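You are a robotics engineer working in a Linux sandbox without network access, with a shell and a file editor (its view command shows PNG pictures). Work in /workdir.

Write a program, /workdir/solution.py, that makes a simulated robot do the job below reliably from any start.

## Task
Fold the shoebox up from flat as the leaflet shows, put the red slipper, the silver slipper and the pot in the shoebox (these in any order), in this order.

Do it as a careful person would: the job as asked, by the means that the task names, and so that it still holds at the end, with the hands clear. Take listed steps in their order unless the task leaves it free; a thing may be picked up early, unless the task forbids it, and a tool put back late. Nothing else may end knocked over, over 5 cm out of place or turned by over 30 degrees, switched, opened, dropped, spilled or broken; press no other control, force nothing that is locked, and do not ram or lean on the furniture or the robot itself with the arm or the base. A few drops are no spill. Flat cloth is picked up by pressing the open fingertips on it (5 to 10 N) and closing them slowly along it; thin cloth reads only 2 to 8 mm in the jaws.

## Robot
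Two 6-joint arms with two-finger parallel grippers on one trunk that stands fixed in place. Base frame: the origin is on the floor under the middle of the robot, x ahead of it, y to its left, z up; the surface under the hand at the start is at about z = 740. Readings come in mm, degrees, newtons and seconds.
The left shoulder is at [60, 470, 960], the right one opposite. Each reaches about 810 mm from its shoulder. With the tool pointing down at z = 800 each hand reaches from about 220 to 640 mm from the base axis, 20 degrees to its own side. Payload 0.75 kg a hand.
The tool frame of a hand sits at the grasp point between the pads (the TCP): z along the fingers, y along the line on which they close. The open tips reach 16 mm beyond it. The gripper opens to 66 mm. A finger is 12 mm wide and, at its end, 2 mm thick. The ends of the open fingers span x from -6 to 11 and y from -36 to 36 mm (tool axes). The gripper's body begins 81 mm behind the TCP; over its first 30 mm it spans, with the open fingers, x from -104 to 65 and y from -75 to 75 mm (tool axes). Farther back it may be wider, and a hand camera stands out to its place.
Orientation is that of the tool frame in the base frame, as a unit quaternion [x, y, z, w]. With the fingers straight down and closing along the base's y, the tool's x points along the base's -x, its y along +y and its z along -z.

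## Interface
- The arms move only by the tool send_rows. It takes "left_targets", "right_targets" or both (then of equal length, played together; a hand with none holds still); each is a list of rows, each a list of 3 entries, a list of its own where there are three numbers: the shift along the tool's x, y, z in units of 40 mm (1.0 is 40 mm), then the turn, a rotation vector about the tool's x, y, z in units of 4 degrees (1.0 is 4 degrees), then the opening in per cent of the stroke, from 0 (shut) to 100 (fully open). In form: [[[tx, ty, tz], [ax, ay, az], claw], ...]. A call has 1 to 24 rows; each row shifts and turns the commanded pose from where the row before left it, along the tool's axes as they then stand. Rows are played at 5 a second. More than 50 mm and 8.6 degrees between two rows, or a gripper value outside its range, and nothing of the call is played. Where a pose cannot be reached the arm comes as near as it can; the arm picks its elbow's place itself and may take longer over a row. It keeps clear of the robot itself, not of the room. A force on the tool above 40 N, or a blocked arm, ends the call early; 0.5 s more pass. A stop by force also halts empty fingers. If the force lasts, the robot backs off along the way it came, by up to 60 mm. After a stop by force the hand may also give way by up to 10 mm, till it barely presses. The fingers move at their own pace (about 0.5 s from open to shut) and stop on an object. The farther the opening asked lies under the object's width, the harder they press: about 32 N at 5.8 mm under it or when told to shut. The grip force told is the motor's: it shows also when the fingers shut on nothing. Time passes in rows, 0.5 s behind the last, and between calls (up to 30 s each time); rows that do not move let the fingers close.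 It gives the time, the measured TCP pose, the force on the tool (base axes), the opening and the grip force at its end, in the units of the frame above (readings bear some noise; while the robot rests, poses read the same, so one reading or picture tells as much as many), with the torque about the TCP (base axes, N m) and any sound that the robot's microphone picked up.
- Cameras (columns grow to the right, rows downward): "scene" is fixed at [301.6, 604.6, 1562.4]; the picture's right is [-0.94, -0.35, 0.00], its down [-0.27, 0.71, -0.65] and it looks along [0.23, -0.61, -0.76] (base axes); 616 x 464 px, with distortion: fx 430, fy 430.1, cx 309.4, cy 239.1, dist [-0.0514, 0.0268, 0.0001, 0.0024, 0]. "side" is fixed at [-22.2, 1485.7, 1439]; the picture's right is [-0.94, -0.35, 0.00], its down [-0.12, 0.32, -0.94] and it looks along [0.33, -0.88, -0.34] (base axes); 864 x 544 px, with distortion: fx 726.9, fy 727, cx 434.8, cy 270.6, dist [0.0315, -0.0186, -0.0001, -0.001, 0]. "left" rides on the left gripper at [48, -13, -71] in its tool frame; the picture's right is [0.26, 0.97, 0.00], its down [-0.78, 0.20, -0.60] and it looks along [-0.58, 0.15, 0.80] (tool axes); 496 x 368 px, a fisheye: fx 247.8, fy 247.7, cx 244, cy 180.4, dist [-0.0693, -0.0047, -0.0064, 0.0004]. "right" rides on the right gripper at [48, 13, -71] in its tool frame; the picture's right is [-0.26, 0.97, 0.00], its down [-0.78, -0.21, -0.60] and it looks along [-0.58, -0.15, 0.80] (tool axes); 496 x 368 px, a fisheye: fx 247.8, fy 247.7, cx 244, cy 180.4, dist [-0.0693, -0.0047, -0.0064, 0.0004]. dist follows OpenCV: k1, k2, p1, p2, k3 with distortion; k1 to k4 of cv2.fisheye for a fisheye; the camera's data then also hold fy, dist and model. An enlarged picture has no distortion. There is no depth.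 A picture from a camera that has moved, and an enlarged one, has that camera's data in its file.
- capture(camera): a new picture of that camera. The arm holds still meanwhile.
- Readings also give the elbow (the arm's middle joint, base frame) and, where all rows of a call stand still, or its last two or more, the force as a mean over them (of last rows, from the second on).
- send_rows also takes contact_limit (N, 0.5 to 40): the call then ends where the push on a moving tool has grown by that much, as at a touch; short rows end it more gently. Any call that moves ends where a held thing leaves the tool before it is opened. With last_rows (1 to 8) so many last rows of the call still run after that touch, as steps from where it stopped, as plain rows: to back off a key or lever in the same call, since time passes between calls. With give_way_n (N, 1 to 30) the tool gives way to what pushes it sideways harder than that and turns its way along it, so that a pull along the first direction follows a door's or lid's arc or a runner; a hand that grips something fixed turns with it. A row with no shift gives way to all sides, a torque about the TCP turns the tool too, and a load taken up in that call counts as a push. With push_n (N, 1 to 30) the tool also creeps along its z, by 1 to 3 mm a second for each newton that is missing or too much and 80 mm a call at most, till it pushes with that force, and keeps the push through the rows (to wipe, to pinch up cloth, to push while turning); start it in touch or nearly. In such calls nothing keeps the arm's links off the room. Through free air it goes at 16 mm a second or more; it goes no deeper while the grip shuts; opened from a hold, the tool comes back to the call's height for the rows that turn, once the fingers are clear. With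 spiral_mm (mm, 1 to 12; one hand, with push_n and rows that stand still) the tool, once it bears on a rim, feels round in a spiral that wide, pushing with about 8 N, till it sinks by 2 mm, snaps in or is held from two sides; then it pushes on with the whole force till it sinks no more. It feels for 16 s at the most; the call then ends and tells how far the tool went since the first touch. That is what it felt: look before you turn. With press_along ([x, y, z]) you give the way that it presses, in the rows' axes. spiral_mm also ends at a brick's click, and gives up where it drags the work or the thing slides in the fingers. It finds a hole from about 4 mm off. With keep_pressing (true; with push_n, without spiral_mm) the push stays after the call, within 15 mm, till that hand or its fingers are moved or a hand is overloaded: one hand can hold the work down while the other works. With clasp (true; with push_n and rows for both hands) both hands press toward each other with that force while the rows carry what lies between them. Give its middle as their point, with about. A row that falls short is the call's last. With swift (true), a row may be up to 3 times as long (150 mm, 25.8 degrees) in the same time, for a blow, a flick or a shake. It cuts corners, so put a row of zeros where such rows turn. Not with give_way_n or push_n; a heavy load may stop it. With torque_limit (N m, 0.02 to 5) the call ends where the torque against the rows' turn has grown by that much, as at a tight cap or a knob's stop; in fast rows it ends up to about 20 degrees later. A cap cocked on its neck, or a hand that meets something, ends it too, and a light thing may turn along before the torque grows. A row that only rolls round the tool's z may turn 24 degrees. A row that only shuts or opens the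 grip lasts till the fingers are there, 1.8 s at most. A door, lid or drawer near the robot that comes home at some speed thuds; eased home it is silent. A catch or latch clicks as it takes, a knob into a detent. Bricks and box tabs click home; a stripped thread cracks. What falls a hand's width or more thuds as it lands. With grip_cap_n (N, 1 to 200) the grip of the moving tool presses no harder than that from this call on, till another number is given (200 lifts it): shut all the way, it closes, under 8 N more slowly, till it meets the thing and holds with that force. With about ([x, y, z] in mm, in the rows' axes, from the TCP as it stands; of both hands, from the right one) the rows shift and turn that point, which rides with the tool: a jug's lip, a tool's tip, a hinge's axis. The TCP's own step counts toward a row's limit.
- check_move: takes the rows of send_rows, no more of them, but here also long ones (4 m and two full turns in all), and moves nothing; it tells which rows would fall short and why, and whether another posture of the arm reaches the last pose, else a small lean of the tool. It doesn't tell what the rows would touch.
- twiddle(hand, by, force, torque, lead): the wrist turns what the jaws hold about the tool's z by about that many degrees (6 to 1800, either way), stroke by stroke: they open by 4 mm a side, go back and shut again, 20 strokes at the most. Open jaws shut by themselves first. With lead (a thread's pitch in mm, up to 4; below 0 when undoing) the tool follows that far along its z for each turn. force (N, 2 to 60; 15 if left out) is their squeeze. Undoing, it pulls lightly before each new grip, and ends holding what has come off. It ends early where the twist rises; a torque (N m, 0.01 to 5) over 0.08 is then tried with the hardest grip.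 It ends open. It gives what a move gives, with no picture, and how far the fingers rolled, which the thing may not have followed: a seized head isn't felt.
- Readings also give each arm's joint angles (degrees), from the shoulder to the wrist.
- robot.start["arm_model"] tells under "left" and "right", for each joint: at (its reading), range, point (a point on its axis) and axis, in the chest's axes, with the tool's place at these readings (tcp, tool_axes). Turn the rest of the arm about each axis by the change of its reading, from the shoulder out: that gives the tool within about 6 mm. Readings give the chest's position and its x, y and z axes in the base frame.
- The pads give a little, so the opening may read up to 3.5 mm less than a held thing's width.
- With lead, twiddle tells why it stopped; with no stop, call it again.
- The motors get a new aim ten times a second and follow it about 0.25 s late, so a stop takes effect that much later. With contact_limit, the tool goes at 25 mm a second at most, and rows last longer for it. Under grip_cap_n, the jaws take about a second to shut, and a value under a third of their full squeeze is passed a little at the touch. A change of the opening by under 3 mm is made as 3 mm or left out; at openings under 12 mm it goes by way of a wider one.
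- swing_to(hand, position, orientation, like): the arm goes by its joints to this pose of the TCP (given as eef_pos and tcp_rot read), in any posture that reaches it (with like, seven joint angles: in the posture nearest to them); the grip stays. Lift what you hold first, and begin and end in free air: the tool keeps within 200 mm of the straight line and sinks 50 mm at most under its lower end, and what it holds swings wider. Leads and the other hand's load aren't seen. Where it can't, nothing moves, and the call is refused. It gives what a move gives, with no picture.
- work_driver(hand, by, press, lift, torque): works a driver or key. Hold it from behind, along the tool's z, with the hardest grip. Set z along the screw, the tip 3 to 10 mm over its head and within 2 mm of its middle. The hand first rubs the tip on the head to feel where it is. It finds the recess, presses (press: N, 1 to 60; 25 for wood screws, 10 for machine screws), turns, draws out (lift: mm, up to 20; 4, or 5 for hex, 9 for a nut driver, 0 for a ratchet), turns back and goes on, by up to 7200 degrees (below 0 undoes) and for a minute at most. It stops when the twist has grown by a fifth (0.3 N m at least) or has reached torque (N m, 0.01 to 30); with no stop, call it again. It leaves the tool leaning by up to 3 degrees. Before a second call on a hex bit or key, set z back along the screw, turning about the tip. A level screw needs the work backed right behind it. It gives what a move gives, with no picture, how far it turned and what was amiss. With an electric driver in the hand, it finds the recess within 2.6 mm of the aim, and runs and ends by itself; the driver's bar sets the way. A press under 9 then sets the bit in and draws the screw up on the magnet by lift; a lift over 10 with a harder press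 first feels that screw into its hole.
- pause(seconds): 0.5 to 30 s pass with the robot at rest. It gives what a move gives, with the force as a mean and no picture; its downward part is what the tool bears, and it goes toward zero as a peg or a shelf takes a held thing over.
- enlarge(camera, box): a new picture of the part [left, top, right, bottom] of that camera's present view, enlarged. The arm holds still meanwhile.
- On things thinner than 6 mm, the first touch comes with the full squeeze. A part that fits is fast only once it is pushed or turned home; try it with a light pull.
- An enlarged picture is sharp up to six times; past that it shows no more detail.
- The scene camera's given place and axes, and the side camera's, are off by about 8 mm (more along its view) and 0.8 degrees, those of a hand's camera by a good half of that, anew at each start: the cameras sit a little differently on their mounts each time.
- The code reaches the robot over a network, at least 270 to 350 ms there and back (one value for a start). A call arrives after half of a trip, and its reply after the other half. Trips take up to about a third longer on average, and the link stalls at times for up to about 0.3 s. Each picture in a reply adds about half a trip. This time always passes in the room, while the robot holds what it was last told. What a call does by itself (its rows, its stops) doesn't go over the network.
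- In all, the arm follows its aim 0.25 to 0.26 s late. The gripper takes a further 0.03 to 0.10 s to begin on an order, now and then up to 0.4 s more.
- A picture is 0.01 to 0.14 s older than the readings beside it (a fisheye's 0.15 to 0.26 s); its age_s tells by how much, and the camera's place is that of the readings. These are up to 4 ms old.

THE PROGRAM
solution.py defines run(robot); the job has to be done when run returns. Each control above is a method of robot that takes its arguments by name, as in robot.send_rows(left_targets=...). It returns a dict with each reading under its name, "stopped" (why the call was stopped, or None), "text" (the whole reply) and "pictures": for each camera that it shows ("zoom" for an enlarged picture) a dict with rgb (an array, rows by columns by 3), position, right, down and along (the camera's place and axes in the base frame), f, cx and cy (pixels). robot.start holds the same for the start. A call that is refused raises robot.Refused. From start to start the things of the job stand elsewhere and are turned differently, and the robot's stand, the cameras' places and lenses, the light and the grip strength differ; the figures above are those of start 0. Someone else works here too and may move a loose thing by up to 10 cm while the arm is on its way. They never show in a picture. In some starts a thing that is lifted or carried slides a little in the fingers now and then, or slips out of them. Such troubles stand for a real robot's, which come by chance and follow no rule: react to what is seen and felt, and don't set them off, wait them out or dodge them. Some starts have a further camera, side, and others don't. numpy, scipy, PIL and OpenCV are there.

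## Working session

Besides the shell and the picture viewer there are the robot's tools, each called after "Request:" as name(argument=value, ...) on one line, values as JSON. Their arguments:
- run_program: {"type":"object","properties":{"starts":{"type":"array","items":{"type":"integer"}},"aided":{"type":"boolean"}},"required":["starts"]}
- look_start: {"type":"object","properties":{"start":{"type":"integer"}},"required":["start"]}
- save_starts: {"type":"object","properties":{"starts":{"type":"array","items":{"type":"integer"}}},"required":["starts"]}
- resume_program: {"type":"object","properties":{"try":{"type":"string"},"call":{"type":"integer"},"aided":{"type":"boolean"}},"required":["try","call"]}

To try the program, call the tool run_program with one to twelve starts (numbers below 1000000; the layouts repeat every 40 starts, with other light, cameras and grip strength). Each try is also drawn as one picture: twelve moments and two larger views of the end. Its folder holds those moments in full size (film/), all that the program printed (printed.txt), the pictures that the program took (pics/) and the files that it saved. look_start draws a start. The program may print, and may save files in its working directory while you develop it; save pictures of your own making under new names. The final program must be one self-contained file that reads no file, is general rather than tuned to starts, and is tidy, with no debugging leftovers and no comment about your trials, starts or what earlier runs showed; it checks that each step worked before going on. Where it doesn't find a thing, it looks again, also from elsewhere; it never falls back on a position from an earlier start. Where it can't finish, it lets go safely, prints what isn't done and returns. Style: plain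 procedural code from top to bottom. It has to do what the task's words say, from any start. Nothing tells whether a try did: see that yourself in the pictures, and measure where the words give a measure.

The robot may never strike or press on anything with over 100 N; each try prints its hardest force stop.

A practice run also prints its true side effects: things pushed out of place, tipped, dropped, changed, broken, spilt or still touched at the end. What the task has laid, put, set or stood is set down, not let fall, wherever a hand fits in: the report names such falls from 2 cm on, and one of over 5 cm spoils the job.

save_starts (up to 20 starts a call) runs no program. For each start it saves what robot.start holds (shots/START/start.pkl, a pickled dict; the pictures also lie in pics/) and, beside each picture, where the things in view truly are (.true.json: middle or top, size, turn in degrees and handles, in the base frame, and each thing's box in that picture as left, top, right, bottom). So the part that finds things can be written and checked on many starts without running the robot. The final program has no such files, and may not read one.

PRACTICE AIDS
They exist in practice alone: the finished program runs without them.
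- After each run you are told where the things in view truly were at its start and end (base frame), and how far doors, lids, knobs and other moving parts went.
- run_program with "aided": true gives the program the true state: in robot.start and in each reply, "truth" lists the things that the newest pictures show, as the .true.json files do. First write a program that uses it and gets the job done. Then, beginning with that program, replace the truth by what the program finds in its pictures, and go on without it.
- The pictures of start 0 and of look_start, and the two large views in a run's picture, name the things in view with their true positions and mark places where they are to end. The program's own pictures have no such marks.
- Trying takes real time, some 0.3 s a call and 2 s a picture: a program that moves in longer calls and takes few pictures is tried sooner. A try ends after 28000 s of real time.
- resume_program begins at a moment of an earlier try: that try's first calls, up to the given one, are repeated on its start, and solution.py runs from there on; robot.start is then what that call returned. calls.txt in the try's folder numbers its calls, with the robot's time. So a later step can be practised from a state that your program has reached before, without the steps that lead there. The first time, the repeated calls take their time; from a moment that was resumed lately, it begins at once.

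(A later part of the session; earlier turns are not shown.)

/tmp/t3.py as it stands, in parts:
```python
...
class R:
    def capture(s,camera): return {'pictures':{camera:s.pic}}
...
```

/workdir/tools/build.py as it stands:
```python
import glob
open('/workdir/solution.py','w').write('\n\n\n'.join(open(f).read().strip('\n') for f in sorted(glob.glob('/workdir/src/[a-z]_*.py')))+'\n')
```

View /workdir/view/m.png

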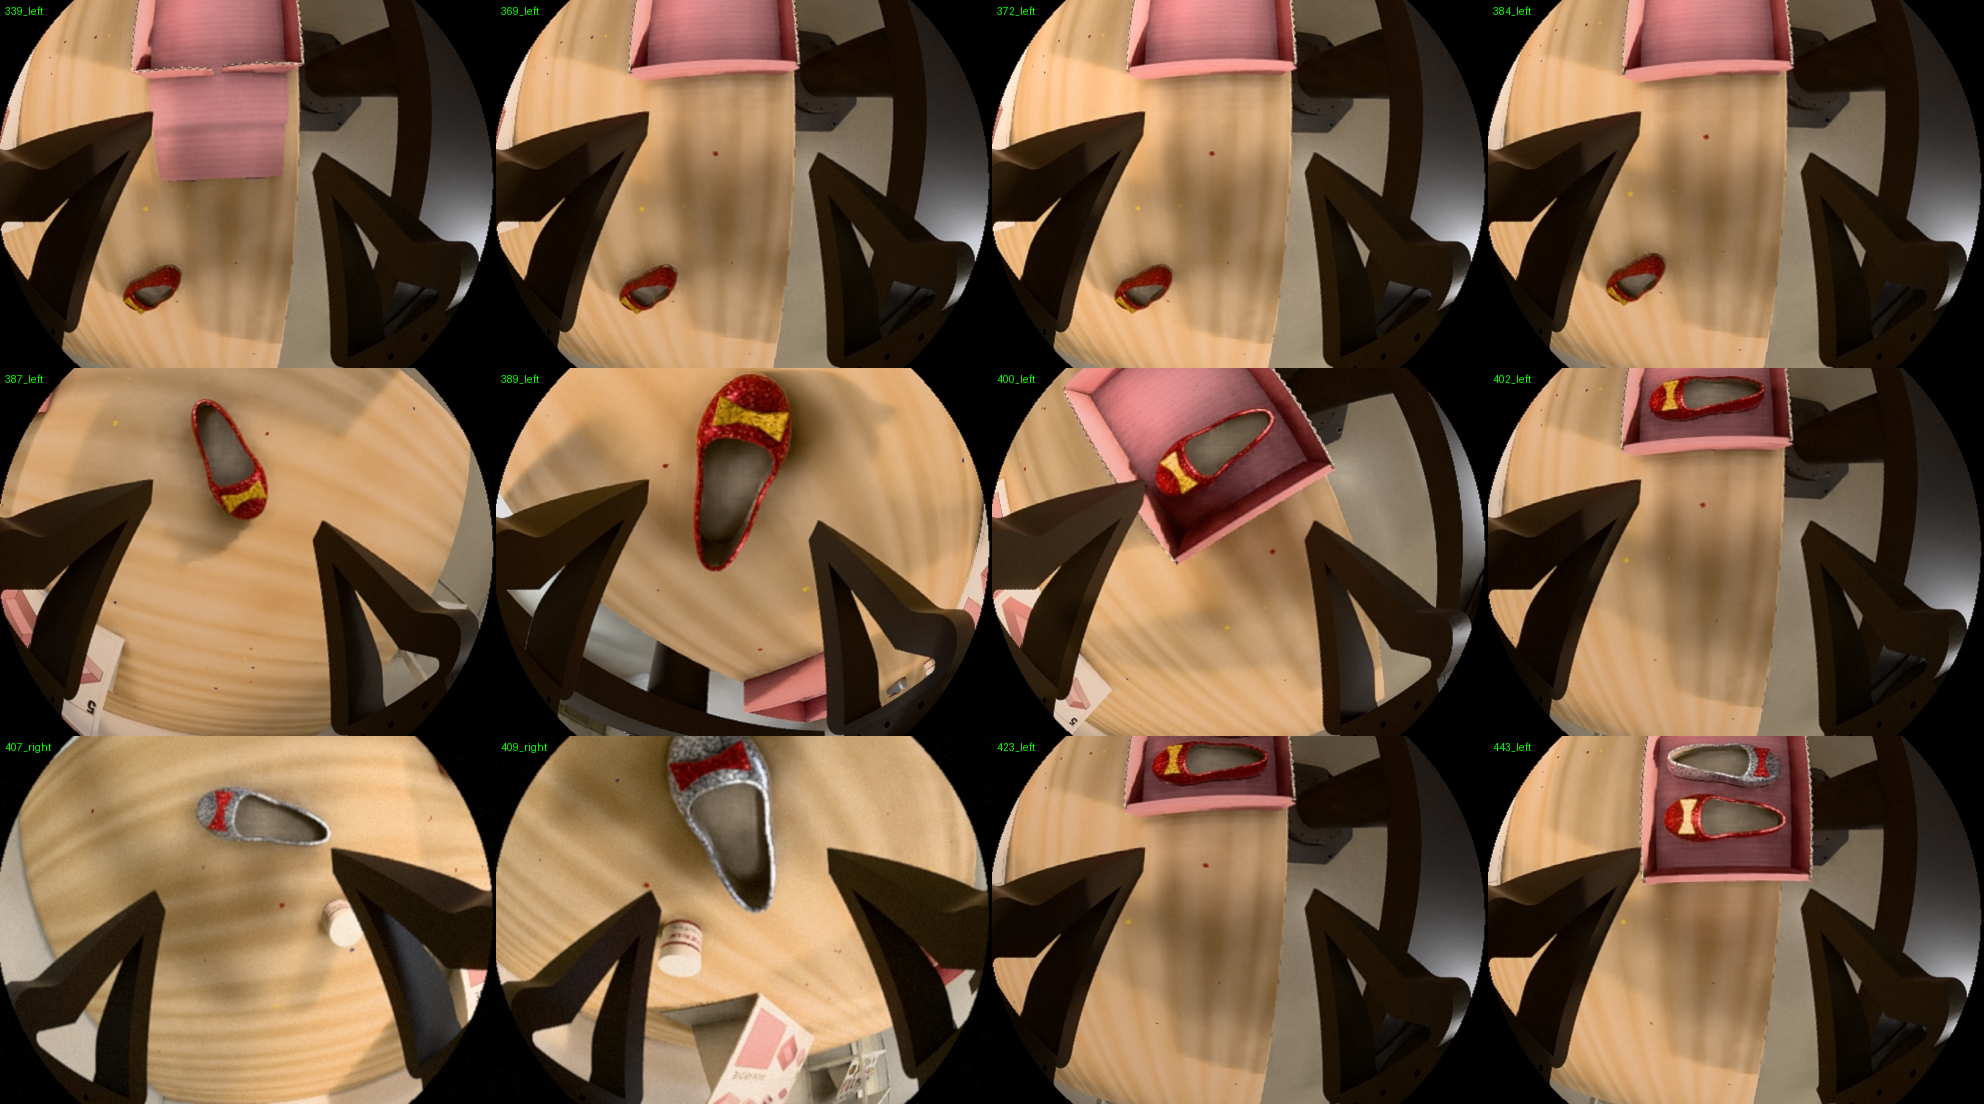

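```bash
cd /workdir; cat src/b_see.py
```

```text
# ---------------------------------------------------------------- pictures

# The map of the table: its near right corner, its size in cells and the size of a cell.
MAP_X, MAP_Y, MAP_SHAPE, CELL = 60.0, -720.0, (200, 360), 4.0


def ramp(values, low, high):
    return np.clip((values - low) / (high - low), 0, 1)


def glare_in(shot):
    """How far a picture is overexposed, from 0 to 1."""
    return ramp(np.percentile(shot['rgb'][..., 1], 75), 230, 248)


def picture(camera):
    """A new picture, with the camera's best known pose. Where the camera overexposes, the darkest of a few is kept."""
    shots = []
    while len(shots) < 4 and all(glare_in(shot) > 0.5 for shot in shots):
        shots.append(S.robot.capture(camera=camera)['pictures'][camera])
    shot = min(shots, key=lambda shot: shot['rgb'].mean())
    light = np.log(cv2.GaussianBlur(shot['rgb'].astype(np.float32), (0, 0), 0.7) + 8)
    view = SimpleNamespace(camera=camera, lens=shot, pose=camera_frame(shot), light=light, glare=glare_in(shot))
    red, green, blue = np.moveaxis(light, -1, 0)
    # Red is the first colour to be cut off; on the wood and on the box alike it is truly brighter than green.
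    unclipped = np.where(red > np.log(258), np.maximum(red, green + 0.13 * view.glare), red)
    view.magenta = unclipped + blue - 2 * green
    view.lit = red > np.percentile(red, 80) - 1.15
    if camera in HANDS:
        view.q = joints_for(camera, view.pose @ np.linalg.inv(S.arm[camera].mount))
        view.pose = camera_pose(camera, view.q, S.arm[camera].errors)
    return view


def camera_frame(shot):
    axes = np.column_stack([shot['right'], shot['down'], shot['along']])
    return frame(Rotation.from_matrix(axes).as_matrix(), shot['position'])


def camera_pose(hand, q, errors):
    return true_pose(hand, q, errors) @ nudge(errors[12:]) @ S.arm[hand].mount


def cast(eye, points, level=TABLE):
    """Where the lines of sight to these points cross a level."""
    return (eye + (points - eye) * ((eye[2] - level) / (eye[2] - points[..., 2:])))[..., :2]


def pixels(view, points, pose=None):
    """Where points of the base frame show in the picture; far outside it if they do not."""
    lens, pose = view.lens, view.pose if pose is None else pose
    x, y, z = np.moveaxis((points - pose[:3, 3]) @ pose[:3, :3], -1, 0)
    k = lens.get('dist', np.zeros(5))
    angle = np.arctan2(np.hypot(x, y), z)
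    if lens.get('model') == 'fisheye':
        scale = angle * np.polyval([k[3], k[2], k[1], k[0], 1], angle ** 2) / (np.hypot(x, y) + 1e-9)
        a, b, unseen = x * scale, y * scale, angle > 1.0
    else:
        a, b, unseen = x / np.maximum(z, 1), y / np.maximum(z, 1), angle > 0.85
        r2 = a * a + b * b
        gain = np.polyval([k[4], k[1], k[0], 1], r2)
        a, b = a * gain + 2 * k[2] * a * b + k[3] * (r2 + 2 * a * a), b * gain + 2 * k[3] * a * b + k[2] * (r2 + 2 * b * b)
    place = np.stack([lens['f'] * a + lens['cx'], lens.get('fy', lens['f']) * b + lens['cy']], -1)
    for level in (PLATFORM_LOW, PLATFORM_Z):
        unseen |= cast(pose[:3, 3], points, level)[..., 0] < PLATFORM_X
    place[unseen] = -1000
    return place


def sample(image, places, outside=0.0):
    return map_coordinates(image.astype(np.float32), [places[..., 1], places[..., 0]], order=1, cval=outside)


def disc(radius):
    return cv2.getStructuringElement(cv2.MORPH_ELLIPSE, (2 * radius + 1, 2 * radius + 1))


def map_points():
    i, j = np.indices(MAP_SHAPE)
    return np.stack([MAP_X + i * CELL, MAP_Y + j * CELL, np.full(MAP_SHAPE, TABLE)], -1)


def on_map(layer, points):
    """The values of a map at points of the base frame."""
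    return map_coordinates(layer, [(points[..., 0] - MAP_X) / CELL, (points[..., 1] - MAP_Y) / CELL], order=1, mode='nearest')


# ---------------------------------------------------------------- the box

CARD = 1.7
HALF_WIDTH, HALF_LENGTH, EAR_HINGE, WALL = 76.0, 105.7, 103.4, 57.0
WALL_EDGE, FLAP_EDGE = 133.2, 223.0
WALL_NAME = {-1: 'front', 1: 'back'}
# Creasing a long wall bends its ears outward by about this angle.
EAR_SPLAY = -38


def box_panels():
    """Each panel of the blank: its parent, the direction in which it leaves it, its hinge's distance
    from the middle, and its outline as it lies flat, beginning at one end of the hinge."""
    panels = {'floor': (None, U, 0, [(-76, -105.7), (76, -105.7), (76, 105.7), (-76, 105.7)])}
    ear = np.array([(131.7, 103.4), (128.5, 152), (116, 174.3), (82, 174.3), (78.3, 170.5), (78.3, 103.4)])
    for across, wall in WALL_NAME.items():
        outline = np.array([(76, -103.4), (133.2, -103.4), (133.2, 103.4), (76, 103.4)]) * [across, 1]
        panels[wall] = ('floor', U * across, HALF_WIDTH, outline)
        for hand, s in SIDE.items():
            panels[f'{hand} {wall} ear'] = (wall, V * s, EAR_HINGE, ear * [across, s])
    for hand, s in SIDE.items():
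        parent = 'floor'
        for name, near, far, wide, narrow in (('outer', 105.7, 162.7, 77.2, 77.2), ('top', 162.7, 167.6, 74.5, 74.5),
                                              ('inner', 167.6, 223, 74.5, 71)):
            outline = np.array([(wide, near), (narrow, far), (-narrow, far), (-wide, near)]) * [1, s]
            panels[f'{hand} {name}'] = (parent, V * s, near, outline)
            parent = f'{hand} {name}'
    return {name: SimpleNamespace(parent=parent, out=out, hinge=hinge, outline=np.c_[outline, np.zeros(len(outline))])
            for name, (parent, out, hinge, outline) in panels.items()}


PANELS = box_panels()


def panel_frames(place, folds):
    """For each panel, the frame that carries its flat outline to where it stands."""
    frames = {}
    for name, panel in PANELS.items():
        if panel.parent is None:
            frames[name] = shifted(on_table(place), W * CARD / 2)
        else:
            turn = Rotation.from_rotvec(np.cross(panel.out, W) * np.radians(folds[name])).as_matrix()
            frames[name] = frames[panel.parent] @ frame(turn, (np.eye(3) - turn) @ panel.out * panel.hinge)
    return frames


def faces(eye, place, folds):
    """As panel_frames, for the face of each panel that is turned to the eye."""
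    return {name: shifted(T, T[:3, 2] * CARD / 2 * np.sign((eye - T[:3, 3]) @ T[:3, 2]))
            for name, T in panel_frames(place, folds).items()}


def shadow(eye, place, folds, cell, size):
    """The part of the table that the box hides from the eye, as a square map round the box's middle."""
    mask = np.zeros((size, size), np.uint8)
    for name, T in faces(eye, place, folds).items():
        corners = (cast(eye, apply(T, PANELS[name].outline)) - place[:2]) / cell + size // 2
        cv2.fillConvexPoly(mask, np.round(corners[:, ::-1] * 16).astype(np.int32), 1, shift=4)
    return mask


def box_cover(points, place, folds, eye):
    """Whether the box hides these points of the table from the eye."""
    cells = np.moveaxis(points[..., :2] - place[:2], -1, 0) / 2 + 250
    return map_coordinates(shadow(eye, place, folds, 2.0, 500), cells, order=0)


def edge_marks(name):
    """Marks along a flat panel's edges: each a point, one beside it on the edge and one inside the panel."""
    outline, marks = PANELS[name].outline, []
    for a, b in zip(outline, np.roll(outline, -1, 0)):
        length = np.linalg.norm(b - a)
        if length < 9:
            continue
        along = (b - a) / length
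        inward = np.cross(W, along) * np.sign(np.cross(W, along) @ (outline.mean(0) - a))
        for point in a + np.linspace(2.5, length - 2.5, int(length / 4))[:, None] * along:
            tab = abs(point[1]) > FLAP_EDGE - 1 and 24 < abs(point[0]) < 57
            if not tab:
                marks.append([point, point + along, point + inward])
    return np.array(marks)


MARKS = {name: edge_marks(name) for name in PANELS}


def outline_marks(eye, place, folds):
    """For each panel, the marks that the eye sees against the table."""
    mask, chosen = shadow(eye, place, folds, 1.0, 900), {}
    for name, T in faces(eye, place, folds).items():
        point, beside, inside = np.moveaxis(cast(eye, apply(T, MARKS[name])), 1, 0)
        normal = (beside - point)[:, ::-1] * [1, -1]
        length = np.linalg.norm(normal, axis=1)
        normal /= length[:, None] + 1e-9
        depth = (normal * (inside - point)).sum(1)
        free = (abs(depth) > 0.2) & (length > 0.7)
        for distance in (3, 7):
            beyond = point - normal * np.sign(depth)[:, None] * distance - place[:2] + 450
            free &= map_coordinates(mask, beyond.T, order=0) == 0
        chosen[name] = MARKS[name][free]
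    return chosen


def pink_at(view, points):
    """How far these points show in the box's colour (1) or in another (-1)."""
    return sample(np.clip((view.magenta - 0.05) / 0.1, -1, 1) * view.lit, pixels(view, points))


def search_box(views, place, folds, shift, turn):
    """The place within `shift` and `turn` of the given one where the box best covers the pink in the pictures."""
    size, best = 161, (-np.inf, place)
    pink = np.pad(np.clip(sum(pink_at(view, map_points()) for view in views), -1, 1), size // 2)
    near = np.linalg.norm(map_points()[..., :2] - place[:2], axis=-1) <= shift
    for angle in place[2] + np.arange(-turn, turn + 1, 3):
        mask = shadow(views[0].pose[:3, 3], np.r_[place[:2], angle], folds, CELL, size)
        template = 2.0 * mask - cv2.dilate(mask, np.ones((17, 17), np.uint8))
        score = np.where(near, cv2.matchTemplate(pink, template.astype(np.float32), cv2.TM_CCORR) / abs(template).sum(), -1)
        cell = np.unravel_index(score.argmax(), MAP_SHAPE)
        if score[cell] > best[0]:
            best = score[cell], np.r_[map_points()[cell][:2], angle]
    return best[1], best[0]


def fit_edges(view, project, spread, radii):
    """Find the parameters x, of about the given spread, that lay the marks project(x) on the edges of the pink.
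    Gives them, their covariance, and for each mark whether it could be seen and whether it lies on an edge."""
    x = np.zeros(len(spread))
    for radius in radii:
        point, beside, inside = np.moveaxis(project(x), 1, 0)
        normal = (beside - point)[:, ::-1] * [1, -1]
        normal /= np.linalg.norm(normal, axis=1, keepdims=True) + 1e-9
        normal *= -np.sign((normal * (inside - point)).sum(1, keepdims=True))
        offsets = np.arange(-radius - 1.5, radius + 1.6, 0.5)
        line = point[:, None] + normal[:, None] * offsets[:, None]
        magenta, lit = np.minimum(sample(view.magenta, line), 0.45), sample(view.lit, line) > 0.5
        visible = lit[:, 6:] & lit[:, :-6]
        fall = (magenta[:, :-6] - magenta[:, 6:]) * visible * (magenta[:, 6:] < 0.15)
        found = fall.max(1) > max(0.08, 0.4 * np.percentile(fall.max(1), 90)) * max(0.4, 1 - 1.5 * view.glare)
        near_best = abs(np.arange(fall.shape[1]) - fall.argmax(1)[:, None]) <= 4
        peak = np.maximum(fall - 0.6 * fall.max(1, keepdims=True), 0) * near_best
        target = point + normal * ((peak @ offsets[3:-3]) / (peak.sum(1) + 1e-9))[:, None]
        prior = np.diag((max(1, radius / 2) / spread) ** 2)
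        for _ in range(3):
            now = project(x)[:, 0]
            miss = ((now - target) * normal).sum(1)
            slope = np.stack([((project(x + step)[:, 0] - now) * normal).sum(1) / 0.05 for step in np.eye(len(x)) * 0.05], 1)
            weight = found * (abs(slope).max(1) < 100) / (1 + (miss / max(0.6, radius / 4)) ** 2)
            information = slope.T @ (slope * weight[:, None]) + prior
            x -= np.linalg.solve(information, slope.T @ (weight * miss) + prior @ x)
    return x, np.linalg.inv(information), visible.mean(1) > 0.8, found & (abs(miss) < 1.5)


# ---------------------------------------------------------------- finding the blank and calibrating the hands

# Poses for calibration: the camera's u, v and height over the blank, the way it faces, and the hand's lean
# toward that way and to the left of it. They are given for the left hand.
CALIBRATION_VIEWS = ((0, 170, 320, -90, 0, 0), (-30, 130, 290, 0, 10, 0), (0, 110, 290, 80, 20, 0), (-40, 60, 210, 45, 0, 22),
                     (0, 210, 220, -90, -22, 0), (-90, 100, 210, -30, -10, -20), (60, 140, 220, -140, 15, 20),
                     (40, 130, 300, -185, 15, 0))
ERROR_SPREAD = np.array([0.4, 0.4, 0.4, 2, 2.5, 2, 5, 5, 2, 0.3, 0.3, 0.3, 4, 4, 4, 0.5, 0.5, 0.5])


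def view_pose(hand, eye, facing, lean, side_lean=0):
    """A tool pose with the camera at `eye`, or as near to it as the arm can bring it, ahead of the platform."""
    eye = np.r_[max(eye[0], PLATFORM_X + 70), eye[1:]]
    back = W + np.tan(np.radians(lean)) * heading(facing) + np.tan(np.radians(side_lean)) * heading(facing + 90)
    T = tool_pose(NO_FORCE, -back, heading(facing + 90))
    T = shifted(T, eye - apply(T, S.arm[hand].mount[:3, 3]))
    shifts = np.array([r * heading(a) for r in range(0, 300, 10) for a in range(0, 360, 15)])
    poses = np.repeat(T[None], len(shifts), 0)
    poses[:, :3, 3] += shifts
    return poses[np.argmax(np.minimum(slack(hand, poses), 5))]


def find_blank():
    """Roughly where the flat blank lies."""
    views = [picture('scene')]
    for ahead, aside in ((350, 200), (450, 300), (300, 450)):
        for hand, s in SIDE.items():
            travel(hand, view_pose(hand, np.array([ahead, aside * s, TABLE + 360]), -80 * s, 5), OPEN)
            views.append(picture(hand))
            park(hand)
        place, score = search_box(views, np.array([400.0, 0, 0]), S.folds, 400, 90)
        if score > 0.4:
            return place
    raise Stuck('the flat shoebox is not to be seen')


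def measure_camera(view, place, radii):
    """The camera's pose in the frame of the flat blank, and its covariance; None if the blank does not show well."""
    view.pose = camera_pose(view.camera, view.q, S.arm[view.camera].errors)
    chosen = outline_marks(view.pose[:3, 3], place, S.folds)
    marks = apply(shifted(on_table(place), W * CARD), np.concatenate(list(chosen.values())))
    pivot = shifted(np.eye(4), W * 250)

    def pose(x):
        return view.pose @ pivot @ nudge(x) @ np.linalg.inv(pivot)

    spread = np.repeat([1.2, 0.25], 3) * radii[0]
    x, covariance, visible, matched = fit_edges(view, lambda x: pixels(view, marks, pose(x)), spread, radii)
    if matched.sum() < max(50, 0.5 * visible.sum()):
        return None
    return SimpleNamespace(view=view, pose=np.linalg.inv(on_table(place)) @ pose(x) @ pivot, pivot=pivot,
                           whiten=np.linalg.inv(np.linalg.cholesky(covariance + np.diag([0.5] * 3 + [0.1] * 3) ** 2)))


def fit_errors(sights):
    """Fit the blank's place and both arms' errors to the measured camera poses. Gives each sight's misfit."""
    def misfits(x):
        errors, rows = dict(zip(HANDS, x[3:].reshape(2, -1))), []
        for sight in sights:
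            hand = sight.view.camera
            off = np.linalg.inv(on_table(x[:3]) @ sight.pose) @ camera_pose(hand, sight.view.q, errors[hand]) @ sight.pivot
            rows.append(sight.whiten @ np.r_[off[:3, 3], np.degrees(Rotation.from_matrix(off[:3, :3]).as_rotvec())])
        return np.array(rows)

    start = np.r_[S.place, S.arm['left'].errors, S.arm['right'].errors]
    x = least_squares(lambda x: np.r_[misfits(x).ravel(), x[3:] / np.tile(ERROR_SPREAD, 2)], start,
                      loss='soft_l1', f_scale=2, max_nfev=12).x
    S.place = x[:3]
    for hand, errors in zip(HANDS, x[3:].reshape(2, -1)):
        S.arm[hand].errors = errors
        S.arm[hand].goal = true_pose(hand, S.arm[hand].q)
    return np.sqrt((misfits(x) ** 2).mean(1))


def calibrate():
    """Learn from pictures of the blank how far the hands truly are from their readings. Gives the pictures."""
    for _ in range(3):
        S.place, views, sights = find_blank(), [], []
        for hand, s in SIDE.items():
            for u, v, height, facing, lean, side_lean in CALIBRATION_VIEWS:
                eye = apply(on_table(S.place), [u, v * s, height])
                travel(hand, view_pose(hand, eye, facing * s, lean, side_lean * s))
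                views.append(picture(hand))
                sight = measure_camera(views[-1], search_box(views[-1:], S.place, S.folds, 120, 12)[0], (16, 12, 8, 5, 3, 3))
                if sight:
                    sights.append(sight)
                    if sum(other.view.camera == hand for other in sights) in (1, 3):
                        fit_errors(sights)
            park(hand)
        for _ in range(2):
            good = [sight for sight, misfit in zip(sights, fit_errors(sights)) if misfit < 2.5] if sights else []
            if good:
                fit_errors(good)
            sights = list(filter(None, (measure_camera(view, S.place, (8, 5, 3, 3)) for view in views)))
        if all(sum(sight.view.camera == hand for sight in good) >= 6 for hand in HANDS):
            return views
        for hand in HANDS:
            S.arm[hand].errors = np.zeros(18)
            S.arm[hand].goal = true_pose(hand, S.arm[hand].q)
    raise Stuck('the hands cannot be calibrated on the flat shoebox')


def map_table(views):
    """Map how far each point lies inside the table's near edge, and how far it lies from the leaflet."""
    points = map_points()
    blank = box_cover(points, S.place, S.folds, W * 1e5) > 0
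    near = np.linalg.norm(points[..., :2] - S.place[:2], axis=-1) < 380
    layers = []
    for view in views:
        place = pixels(view, points)
        lit = sample(view.lit, place) > 0.99
        red, green, blue = (sample(view.light[..., k], place) for k in range(3))
        if (blank & lit).any():
            yellow = green - blue - np.median((green - blue)[blank & lit])
            layer = [yellow / np.percentile(yellow[near & lit], 75), red - np.median(red[near & lit])]
            layers.append(np.ma.array(layer, mask=[~lit, ~lit]))
    wood, bright = np.ma.median(np.ma.array(layers), 0).filled(-1)
    y = np.arange(-500, 500, 10.0)

    def step_at(edge):
        line = np.stack([edge[0] + edge[1] * y, y], -1)
        return np.percentile(on_map(bright + 0.25 * wood, line + [5, 0]) - on_map(bright + 0.25 * wood, line - [5, 0]), 35)

    edges = np.array([(x, slope) for x in range(130, int(S.place[0]) - 60, 2) for slope in np.arange(-0.1, 0.1, 0.005)])
    steps = np.array([step_at(edge) for edge in edges])
    farthest = edges[steps >= min(0.07, steps.max()), 0].max()
    x, slope = edges[np.argmax(steps * (edges[:, 0] > farthest - 14))]
    S.inside_table = points[..., 0] - x - slope * points[..., 1]
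    other = (wood < 0.55) & (wood > -1) & (points[..., 0] > S.place[0]) & (cv2.dilate(np.uint8(blank), disc(1)) == 0)
    _, labels, stats, _ = cv2.connectedComponentsWithStats(cv2.morphologyEx(np.uint8(other), cv2.MORPH_OPEN, disc(7)))
    large = 1 + np.flatnonzero(stats[1:, cv2.CC_STAT_AREA] * CELL ** 2 > 15000)
    leaflet = cv2.dilate(np.uint8(np.isin(labels, large)), disc(5)) & other
    S.off_leaflet = (distance_transform_edt(1 - leaflet) - distance_transform_edt(leaflet)) * CELL


def mask_fingers(views):
    """Note the part of each hand's picture that its open fingers leave free: there the table shows its colours."""
    for hand in HANDS:
        count = 0
        for view in (view for view in views if view.camera == hand):
            colourful = np.ptp(view.light, axis=-1)
            count = count + (view.lit & (colourful > 0.5 * np.median(colourful[view.lit])))
        _, labels, stats, _ = cv2.connectedComponentsWithStats(cv2.morphologyEx(np.uint8(count >= 2), cv2.MORPH_OPEN, disc(4)))
        free = np.uint8(labels == 1 + stats[1:, cv2.CC_STAT_AREA].argmax())
        S.arm[hand].clear_view = cv2.erode(cv2.morphologyEx(free, cv2.MORPH_CLOSE, disc(9)), disc(4))


def begin(robot):
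    S.robot, S.reply, S.heard, S.arm = robot, robot.start, '', {}
    S.folds = {name: 0.0 for name in PANELS if name != 'floor'}
    S.things, S.box_seen, S.doubt, S.caution = {}, True, None, 0
    for hand in HANDS:
        mount = np.linalg.inv(read_pose(hand)) @ camera_frame(robot.start['pictures'][hand])
        S.arm[hand] = SimpleNamespace(mount=mount, errors=np.zeros(18), jaws=opening(hand))
        take_stock(hand)
    for hand in HANDS:
        park(hand)
```

```bash
cd /workdir; cat > solution.py <<'E'
import numpy as np
def run(robot):
    s = robot.start
    print(s['text'][:900])
    for cam in ('right', 'side', 'scene'):
        r = robot.capture(camera=cam)
        for t in r.get('truth', []):
            if t.get('name') in ('pot', 'shoebox') or 'right wall top' in t.get('name', ''):
                print(cam, t)
E
```

```text
(no output)
```

Request:
resume_program(try="062_start2000", call=384, aided=true)

```text
start 2000: the program ran to its end; ended at 842 s after 3 calls; force stops 0; side effects: touch up pot is still touched; picture: runs/063_start2000/film.png
truly, at the start (base frame, mm): shoebox middle [466.0, -10.0, 741.0], turned -101.0 degrees; red slipper middle [489.0, 322.0, 758.0], turned 126.0 degrees; shoebox inside top [470.0, -10.0, 742.0], turned -101.0 degrees; silver slipper middle [478.0, -307.0, 758.0], turned -26.0 degrees; pot middle [631.0, -295.0, 759.0], turned -79.0 degrees; shoebox left front ear middle [392.0, 146.0, 741.0], turned to 0.0 degrees (shut 90.0, open 0.0); shoebox front wall middle [363.0, 11.0, 741.0], turned to 0.0 degrees (shut 90.0, open 0.0); shoebox left outer wall middle [492.0, 122.0, 741.0], turned to 0.0 degrees (shut 90.0, open 0.0); shoebox left wall top middle [498.0, 153.0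, 741.0], turned to 0.0 degrees (shut 90.0, open 0.0); shoebox left inner wall middle [504.0, 182.0, 741.0], turned to 0.0 degrees (shut 90.0, open 0.0); shoebox right front ear middle [338.0, -125.0, 741.0], turned to 0.0 degrees (shut 90.0, open 0.0); shoebox right inner wall middle [428.0, -202.0, 741.0], turned to 0.0 degrees (shut 90.0, open 0.0); shoebox right wall top middle [434.0, -172.0, 741.0], turned to 0.0 degrees (shut 90.0, open 0.0); shoebox right outer wall middle [440.0, -141.0, 741.0], turned to 0.0 degrees (shut 90.0, open 0.0); shoebox left back ear middle [594.0, 105.0, 741.0], turned to 0.0 degrees (shut 90.0, open 0.0); shoebox back wall middle [569.0, -30.0, 741.0], turned to 0.0 degrees (shut 90.0, open 0.0)
truly, at the end (base frame, mm): shoebox middle [392.0, 10.0, 741.0], turned -88.0 degrees; red slipper middle [391.0, 60.0, 760.0], turned 90.0 degrees; shoebox inside top [396.0, 10.0, 742.0], turned -88.0 degrees; silver slipper middle [390.0, -5.0, 760.0], turned -91.0 degrees; pot middle [630.0, -291.0, 818.0], turned -78.0 degrees; shoebox right wall top middle [395.0, -94.0, 798.0], turned to 88.7 degrees (shut 90.0, open 0.0); shoebox right outer wall middle [395.0, -96.0, 770.0], turned to 89.5 degrees (shut 90.0, open 0.0); shoebox right inner wall middle [394.0, -91.0, 770.0], turned to 90.5 degrees (shut 90.0, open 0.0); shoebox left wall top middle [389.0, 114.0, 798.0], turned to 88.7 degrees (shut 90.0, open 0.0); shoebox left front ear middle [347.0, 112.0, 768.0], turned to 89.6 degrees (shut 90.0, open 0.0); shoebox left outer wall middle [388.0, 116.0, 770.0], turned to 89.5 degrees (shut 90.0, open 0.0); shoebox right front ear middle [353.0, -95.0, 768.0], turned to 89.6 degrees (shut 90.0, open 0.0); shoebox left inner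 wall middle [389.0, 111.0, 770.0], turned to 90.5 degrees (shut 90.0, open 0.0); shoebox back wall middle [468.0, 12.0, 770.0], turned to 89.4 degrees (shut 90.0, open 0.0); shoebox left back ear middle [430.0, 115.0, 768.0], turned to 89.6 degrees (shut 90.0, open 0.0); shoebox leaflet middle [809.0, 49.0, 873.0], turned -104.0 degrees
truly, parts that move: shoebox left front ear turns from 90 (shut) to 0 (open) degrees: 0 at the start, -72.4 to 160.4 on the way, 89.6 at the end; shoebox front wall turns from 90 (shut) to 0 (open) degrees: 0 at the start, 0 to 162.1 on the way, 89.4 at the end; shoebox left outer wall turns from 90 (shut) to 0 (open) degrees: 0 at the start, -0.1 to 90.4 on the way, 89.5 at the end; shoebox left wall top turns from 90 (shut) to 0 (open) degrees: 0 at the start, 0 to 104.1 on the way, 88.7 at the end; shoebox left inner wall turns from 90 (shut) to 0 (open) degrees: 0 at the start, -0.1 to 106.4 on the way, 90.5 at the end; shoebox right front ear turns from 90 (shut) to 0 (open) degrees: 0 at the start, -72.4 to 159.8 on the way, 89.6 at the end; shoebox right inner wall turns from 90 (shut) to 0 (open) degrees: 0 at the start, 0 to 106.1 on the way, 90.5 at the end; shoebox right wall top turns from 90 (shut) to 0 (open) degrees: 0 at the start, 0 to 101.1 on the way, 88.7 at the end
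time: 840.4
left_eef_pos: [327.5, 384.0, 973.6]
left_tcp_rot: [0.016, 0.999, 0.011, 0.027]
left_force: [3.0, -0.8, -0.9]
left_moment: [-0.04, -0.04, 0.03]
left_opening: 65.9
left_finger_force: 0.0
left_joint angles: [19.3, -13.7, 0.0, 121.7, -2.3, 69.5, 18.2]
left_elbow: [47.0, 474.1, 1266.0]
right_eef_pos: [626.5, -298.0, 830.7]
right_tcp_rot: [-0.318, 0.943, 0.06, 0.079]
right_force: [0.3, 0.9, -5.2]
right_moment: [0.08, -0.23, -0.02]
right_opening: 35.1
right_finger_force: 11.8
right_joint angles: [14.4, 51.3, 0.0, 53.1, 8.0, 67.2, -25.5]
right_elbow: [322.9, -403.1, 1101.0]
right joints allow a turn about the tool's z of: [200.0, -150.0]
chest position: [-0.0, -0.0, 960.0]
chest axes: [[1.0, 0.0, 0.0], [0.0, 1.0, 0.0], [0.0, 0.0, 1.0]]
right {'name': 'shoebox', 'centre': [392.0, 10.0, 741.0], 'size': [211.0, 152.0, 2.0], 'yaw': -88.0, 'tilt': 0, 'foot_top_z': [740.0, 742.0]}
right {'name': 'pot', 'centre': [629.0, -291.0, 817.0], 'size': [37.0, 37.0, 39.0], 'yaw': -78.0, 'tilt': 7, 'foot_top_z': [795.0, 840.0]}
right {'name': 'shoebox right wall top', 'centre': [395.0, -94.0, 798.0], 'moves': 'turns', 'axis': [-1.0, -0.03, 0.0], 'pivot': [395.0, -96.0, 798.0], 'now': 88.7, 'shut_open': [90.0, 0.0]}
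side {'name': 'shoebox', 'centre': [392.0, 10.0, 741.0], 'size': [211.0, 152.0, 2.0], 'yaw': -88.0, 'tilt': 0, 'foot_top_z': [740.0, 742.0]}
side {'name': 'pot', 'centre': [630.0, -291.0, 817.0], 'size': [37.0, 37.0, 39.0], 'yaw': -78.0, 'tilt': 7, 'foot_top_z': [795.0, 840.0]}
side {'name': 'shoebox right wall top', 'centre': [395.0, -94.0, 798.0], 'moves': 'turns', 'axis': [-1.0, -0.03, 0.0], 'pivot': [395.0, -96.0, 798.0], 'now': 88.7, 'shut_open': [90.0, 0.0]}
scene {'name': 'shoebox', 'centre': [392.0, 10.0, 741.0], 'size': [211.0, 152.0, 2.0], 'yaw': -88.0, 'tilt': 0, 'foot_top_z': [740.0, 742.0]}
scene {'name': 'pot', 'centre': [630.0, -291.0, 818.0], 'size': [37.0, 37.0, 39.0], 'yaw': -78.0, 'tilt': 7, 'foot_top_z': [795.0, 840.0]}
scene {'name': 'shoebox right wall top', 'centre': [395.0, -94.0, 798.0], 'moves': 'turns', 'axis': [-1.0, -0.03, 0.0], 'pivot': [395.0, -96.0, 798.0], 'now': 88.7, 'shut_open': [90.0, 0.0]}
```

```bash
cd /workdir; python tools/build.py; grep -l "not in the jaws\|held thing" runs/*/log.txt | wc -l; grep -H "not in the jaws" runs/*/log.txt | cut -c1-200 | head -30; head -3 runs/062_start2008/calls.txt; grep -v "send_rows$\|swing_to$\|capture$" runs/062_start2008/calls.txt | head; wc -l runs/062_start200*/calls.txt
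```

```text
52
runs/043_start13/log.txt:< put_in @359 HALTED the silver slipper is not in the jaws [364 1 7.1] FW=89 BW=89 LFE=90 LBE=90 RFE=90 RBE=90 LOW=90 LWT=88 LIW=91 ROW=90 RWT=88 RIW=92
1 2.0 s swing_to
2 3.6 s swing_to
3 4.0 s capture
  511 runs/062_start2000/calls.txt
  342 runs/062_start2001/calls.txt
  357 runs/062_start2002/calls.txt
  352 runs/062_start2003/calls.txt
  412 runs/062_start2004/calls.txt
  380 runs/062_start2005/calls.txt
  360 runs/062_start2006/calls.txt
  353 runs/062_start2007/calls.txt
  399 runs/062_start2008/calls.txt
  353 runs/062_start2009/calls.txt
 3819 total
```

```bash
cd /workdir; cat src/d_fold.py
```

```text
# ---------------------------------------------------------------- folding

WALL_GRIP, EAR_GRIP, EAR_GRIP_HEIGHT = 55.0, 50.0, 40.0
PIN_FORCE, DRAG_FORCE = 20.0, 14.0
OVERBEND = 160.0
# The tips of the inner and the outer finger, as (v, z), that roll an end wall in.
ROLL = (((175, 135), (220, 95)), ((175, 72), (220, 32)), ((135, 74), (180, 30)), ((97, 74), (142, 30)), ((75, 74), (120, 36)),
        ((62, 66), (108.5, 38)), ((64, 50), (108.5, 32)), ((70, 34), (108, 24)), ((82, 20), (107.5, 18)),
        ((86, 14), (108.5, 17)))


def jaw_pose(hand, out, reach, height, jaws, tilt=0):
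    """In the box frame: the jaws close along `out`, with the outer fingertip at this reach and height, lower by `tilt`."""
    along, across = -W * cos(tilt) - out * sin(tilt), out * cos(tilt) - W * sin(tilt)
    way_round = np.sign(np.cross(across, along) @ (-SIDE[hand] * V if out[0] else -U))
    tip = out * reach + W * height + V * SIDE[hand] * WALL_GRIP * abs(out[0])
    return tool_pose(tip, along, across * way_round, way_round * jaws / 2)


def pin_pose(hand, u, v, lean, roll=0):
    """In the box frame: shut fingers on the flat card, leaning to their own side, the camera toward the other."""
    s = SIDE[hand]
    return tool_pose([u, v * s, CARD + 6 * sin(lean)], -W * cos(lean) - V * s * sin(lean), V * sin(roll) - U * s * cos(roll))


def panel_pose(hand, out, hinge, angle, jaws, length=WALL, under=1.0):
    """The outer fingertip behind a panel that stands at this angle, at least `under` below its edge."""
    if angle > 84:
        up = length - 13
        return jaw_pose(hand, out, hinge + up * cos(angle) + sin(angle) - 1, up * sin(angle) - cos(angle) + 1, jaws)
    tilt, under = np.interp(angle, [45, 84], [8, 0]), max(under, np.interp(angle, [45, 84], [0, 13]))
    inset = np.interp(angle, [0, 20, 70, 84], [1, 3, 3, 1.5]) + under * sin(tilt)
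    return jaw_pose(hand, out, hinge + length * cos(angle) - inset, length * sin(angle) - under, jaws, tilt)


def ear_pose(hand, across, angle, turn=None):
    """The jaws astride an ear that stands at this angle."""
    s = SIDE[hand]
    swung, turned = (about_z(np.radians(a) * across * s) for a in (angle, angle if turn is None else turn))
    grip = [across * HALF_WIDTH, s * EAR_HINGE, EAR_GRIP_HEIGHT] + swung @ [across, s * EAR_GRIP, 0]
    return tool_pose(grip, -W, turned @ U * across * s)


def roll_pose(hand, inner, outer):
    """The pose and the opening that put the fingertips at these places."""
    along, up = np.subtract(outer, inner)
    jaws = np.hypot(along, up)
    return jaw_pose(hand, V * SIDE[hand], *outer, jaws, np.degrees(np.arctan2(-up, along))), jaws


def seat_pose(hand):
    """Shut fingertips on the inner edge of an end wall's top."""
    s = SIDE[hand]
    return tool_pose([0, 101 * s, WALL + CARD], -W * cos(8) - V * s * sin(8), U * s)


def at_box(pose=None, jaws=None, force=None):
    """A waypoint given in the box frame."""
    box = on_table(S.place)
    return way(None if pose is None else box @ pose, jaws, None if force is None else box[:3, :3] @ force)


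def fingertip(hand, out):
    """Where the outer fingertip is, as its distance along `out` and its height."""
    tips = apply(np.linalg.inv(on_table(S.place)) @ here(hand), [[0, side * opening(hand) / 2, TIP] for side in (1, -1)])
    tip = max(tips, key=lambda tip: tip @ out)
    return tip @ out, tip[2]


def astray(hand):
    return np.linalg.norm(here(hand)[:3, 3] - S.arm[hand].goal[:3, 3])


def press_on(poses, force):
    """Set shut fingers on the box and keep them pressing."""
    targets = {hand: on_table(S.place) @ pose for hand, pose in poses.items()}
    targets = {hand: T for hand, T in targets.items()
               if not S.arm[hand].force.any() or step_count(S.arm[hand].goal, T, 10, 5) > 1}
    for hand, T in targets.items():
        travel(hand, T, 3)
    if targets:
        move_both({hand: [way(shifted(T, W * 15))] for hand, T in targets.items()}, mm=20)
        move_both({hand: [way(T), way(force=-W * force)] for hand, T in targets.items()}, mm=5)


def meet_edge(hand, out, edge, jaws, tilt):
    """Set the outer fingertip on the table beside a raw edge and slide it against that edge."""
    def at(beyond, height, force=None):
        return at_box(jaw_pose(hand, out, edge + beyond, height, jaws, tilt), jaws, force)

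    move(hand, at(8, 6), mm=18, degrees=4)
    move(hand, at(7, 0), at(7, 0, -7 * W), at(6, 0, -5 * W), at(-2, 0, -5 * W - 10 * out), mm=2.5)
    if fingertip(hand, out)[0] > edge + 0.5:
        move(hand, at(-3, 0, -3 * W - 13 * out), wait=1)
    return at(-1, 0, -9 * W - 7 * out)


def loosen_edge(hand, out, edge):
    """Rock the hand over onto its inner fingertip, so that the outer one takes the flat edge up a little
    by friction. Let go, the edge stays a hair over the table, which gives the finger a hold under it."""
    jaws = OPEN - 4
    travel(hand, at_box(jaw_pose(hand, out, edge + 8, 0, jaws, 4))[0], jaws)
    pressed = meet_edge(hand, out, edge, jaws, 4)
    rocked = [at_box(jaw_pose(hand, out, edge - 1, max(0, CARD - jaws * sin(tilt)), jaws, tilt)) for tilt in (1.5, -1.7)]
    move(hand, pressed, *rocked, degrees=0.7)
    move(hand, way(jaws=OPEN, force=NO_FORCE), way(), at_box(jaw_pose(hand, out, edge + 8, 6, OPEN)), mm=5)


def raise_panel(hand, out, hinge, first, last, length=WALL):
    """Get the outer fingertip behind a panel that stands at the first angle, and swing it up to the last."""
    scale = WALL / length
    flat = length * sin(first) < 20
    first = scale if flat else min(first, 84)
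    edge, height = hinge + length * cos(first), length * sin(first)
    if flat:
        loosen_edge(hand, out, edge)
        move(hand, meet_edge(hand, out, edge, OPEN, 8), at_box(force=-7 * out))
    else:
        beside = at_box(jaw_pose(hand, out, edge + 10, max(0, height - 14), OPEN, 8 * cos(first)))
        travel(hand, beside[0], OPEN, max(110, height + 20))
        move(hand, beside)

    def at(angle):
        jaws = np.interp(angle - max(first, 55), [0, 35], [OPEN, 26])
        inward = np.interp(angle, [2, 8, 45, 84, 160], [7, 1 + 6 * scale, 1 + 6 * scale, 3, 1])
        push = W * min(0.2 * angle, 3 * scale) * cos(angle) - out * inward
        return at_box(panel_pose(hand, out, hinge, angle, jaws, length, min(height, 14)), jaws, push)

    angles = [first + 1.2 * scale]
    while angles[-1] < last:
        angles.append(min(last, angles[-1] + np.clip(angles[-1] / 6, 1.2 * scale, 8 * scale)))
    move(hand, *map(at, angles), mm=12)


def fold_wall(hand, across):
    """Raise a long wall and crease it so far that it springs back to upright."""
    out, push = U * across, 4
    raise_panel(hand, out, HALF_WIDTH, S.folds[WALL_NAME[across]], OVERBEND)
    for _ in range(4):
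        missing = np.degrees(np.arcsin(np.clip((fingertip(hand, out)[1] - 1.9) / 44, -1, 1))) - (180 - OVERBEND)
        push = min(28, push + np.clip(missing + 1, 0, 8))
        move(hand, way(force=-W * push))
        if missing < 1:
            break
    back = [at_box(panel_pose(hand, out, HALF_WIDTH, a, 26)) for a in np.linspace(OVERBEND - 10, 85, 8)]
    move(hand, way(force=NO_FORCE), *back, at_box(jaw_pose(hand, out, HALF_WIDTH + 13, 44, 26)), mm=12)


def fold_ear(hand, across):
    """Pinch an ear, turn it in and hold it there, so far and so long that it springs back to lie across the end."""
    angle = S.folds[f'{hand} {WALL_NAME[across]} ear']
    astride = at_box(ear_pose(hand, across, angle, max(angle, -15)))
    angle = max(angle, -15)
    travel(hand, astride[0], 50)
    move(hand, astride, at_box(ear_pose(hand, across, angle)))
    move(hand, way(jaws=0), wait=2, grip_cap_n=200)
    turning = [at_box(ear_pose(hand, across, a)) for a in (*np.arange(angle, OVERBEND - 4, 8), OVERBEND)]
    move(hand, *turning, mm=12, degrees=8.1, wait=10)
    back = [at_box(ear_pose(hand, across, a)) for a in np.arange(OVERBEND - 7, 100, -7)]
    move(hand, *back, at_box(ear_pose(hand, across, 94), 24), way(), mm=12, degrees=8.1)


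def raise_end(hand, first):
    """Swing the whole end up against the ears, and crease its flap over the top of the outer wall."""
    out = V * SIDE[hand]
    raise_panel(hand, out, HALF_LENGTH, first, 90, FLAP_EDGE - HALF_LENGTH)
    arc = [at_box(shifted(panel_pose(hand, out, HALF_LENGTH, a, 26, WALL + 4), W * WALL), 26, -3 * out * sin(a))
           for a in range(100, 161, 10)]
    move(hand, *arc, way(force=NO_FORCE), *arc[-3:0:-2], at_box(jaw_pose(hand, out, 150, 125, 26), force=NO_FORCE), mm=12)


def roll_end(hand):
    """Push the outer wall upright, roll the inner wall over the ears, and stroke it down into its slots."""
    out = V * SIDE[hand]
    poses = [at_box(*roll_pose(hand, *tips)) for tips in ROLL]
    move(hand, *poses[:2], mm=20, grip_cap_n=200)
    for first, last, wait in ((2, 6, 0), (6, 8, 15), (8, 10, 0)):
        move(hand, *poses[first:last], mm=6, degrees=3, wait=wait)
        if astray(hand) > 14:
            raise Halted('the end wall does not give')

    def at(height, jaws, force=None):
        return at_box(jaw_pose(hand, out, 107, height, jaws, -8), jaws, force)

    for again, pull in enumerate((7, 10)):
        move(hand, way(jaws=15), at(19, 15), at(19, 8), way(), way(), mm=4)
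        if not (again and has_clicked()):
            move(hand, at(18, 8, pull * out - 6 * W), at(5, 8, pull * (out - 1.8 * W)), mm=2, wait=1)
        move(hand, way(force=NO_FORCE), way(jaws=20), way())
        if has_clicked():
            break
    move(hand, at_box(jaw_pose(hand, out, 113, 20, 24), 24), mm=12)


def fold_end(hand, _):
    outer, bend = S.folds[f'{hand} outer'], S.folds[f'{hand} top'] + S.folds[f'{hand} inner']
    S.heard = ''
    if outer < 30 or bend < 15:
        raise_end(hand, outer + bend / 2)
    else:
        pose, jaws = roll_pose(hand, *ROLL[0])
        travel(hand, at_box(pose)[0], jaws)
    roll_end(hand)
    if not has_clicked():
        press_on({hand: seat_pose(hand)}, 24)
```

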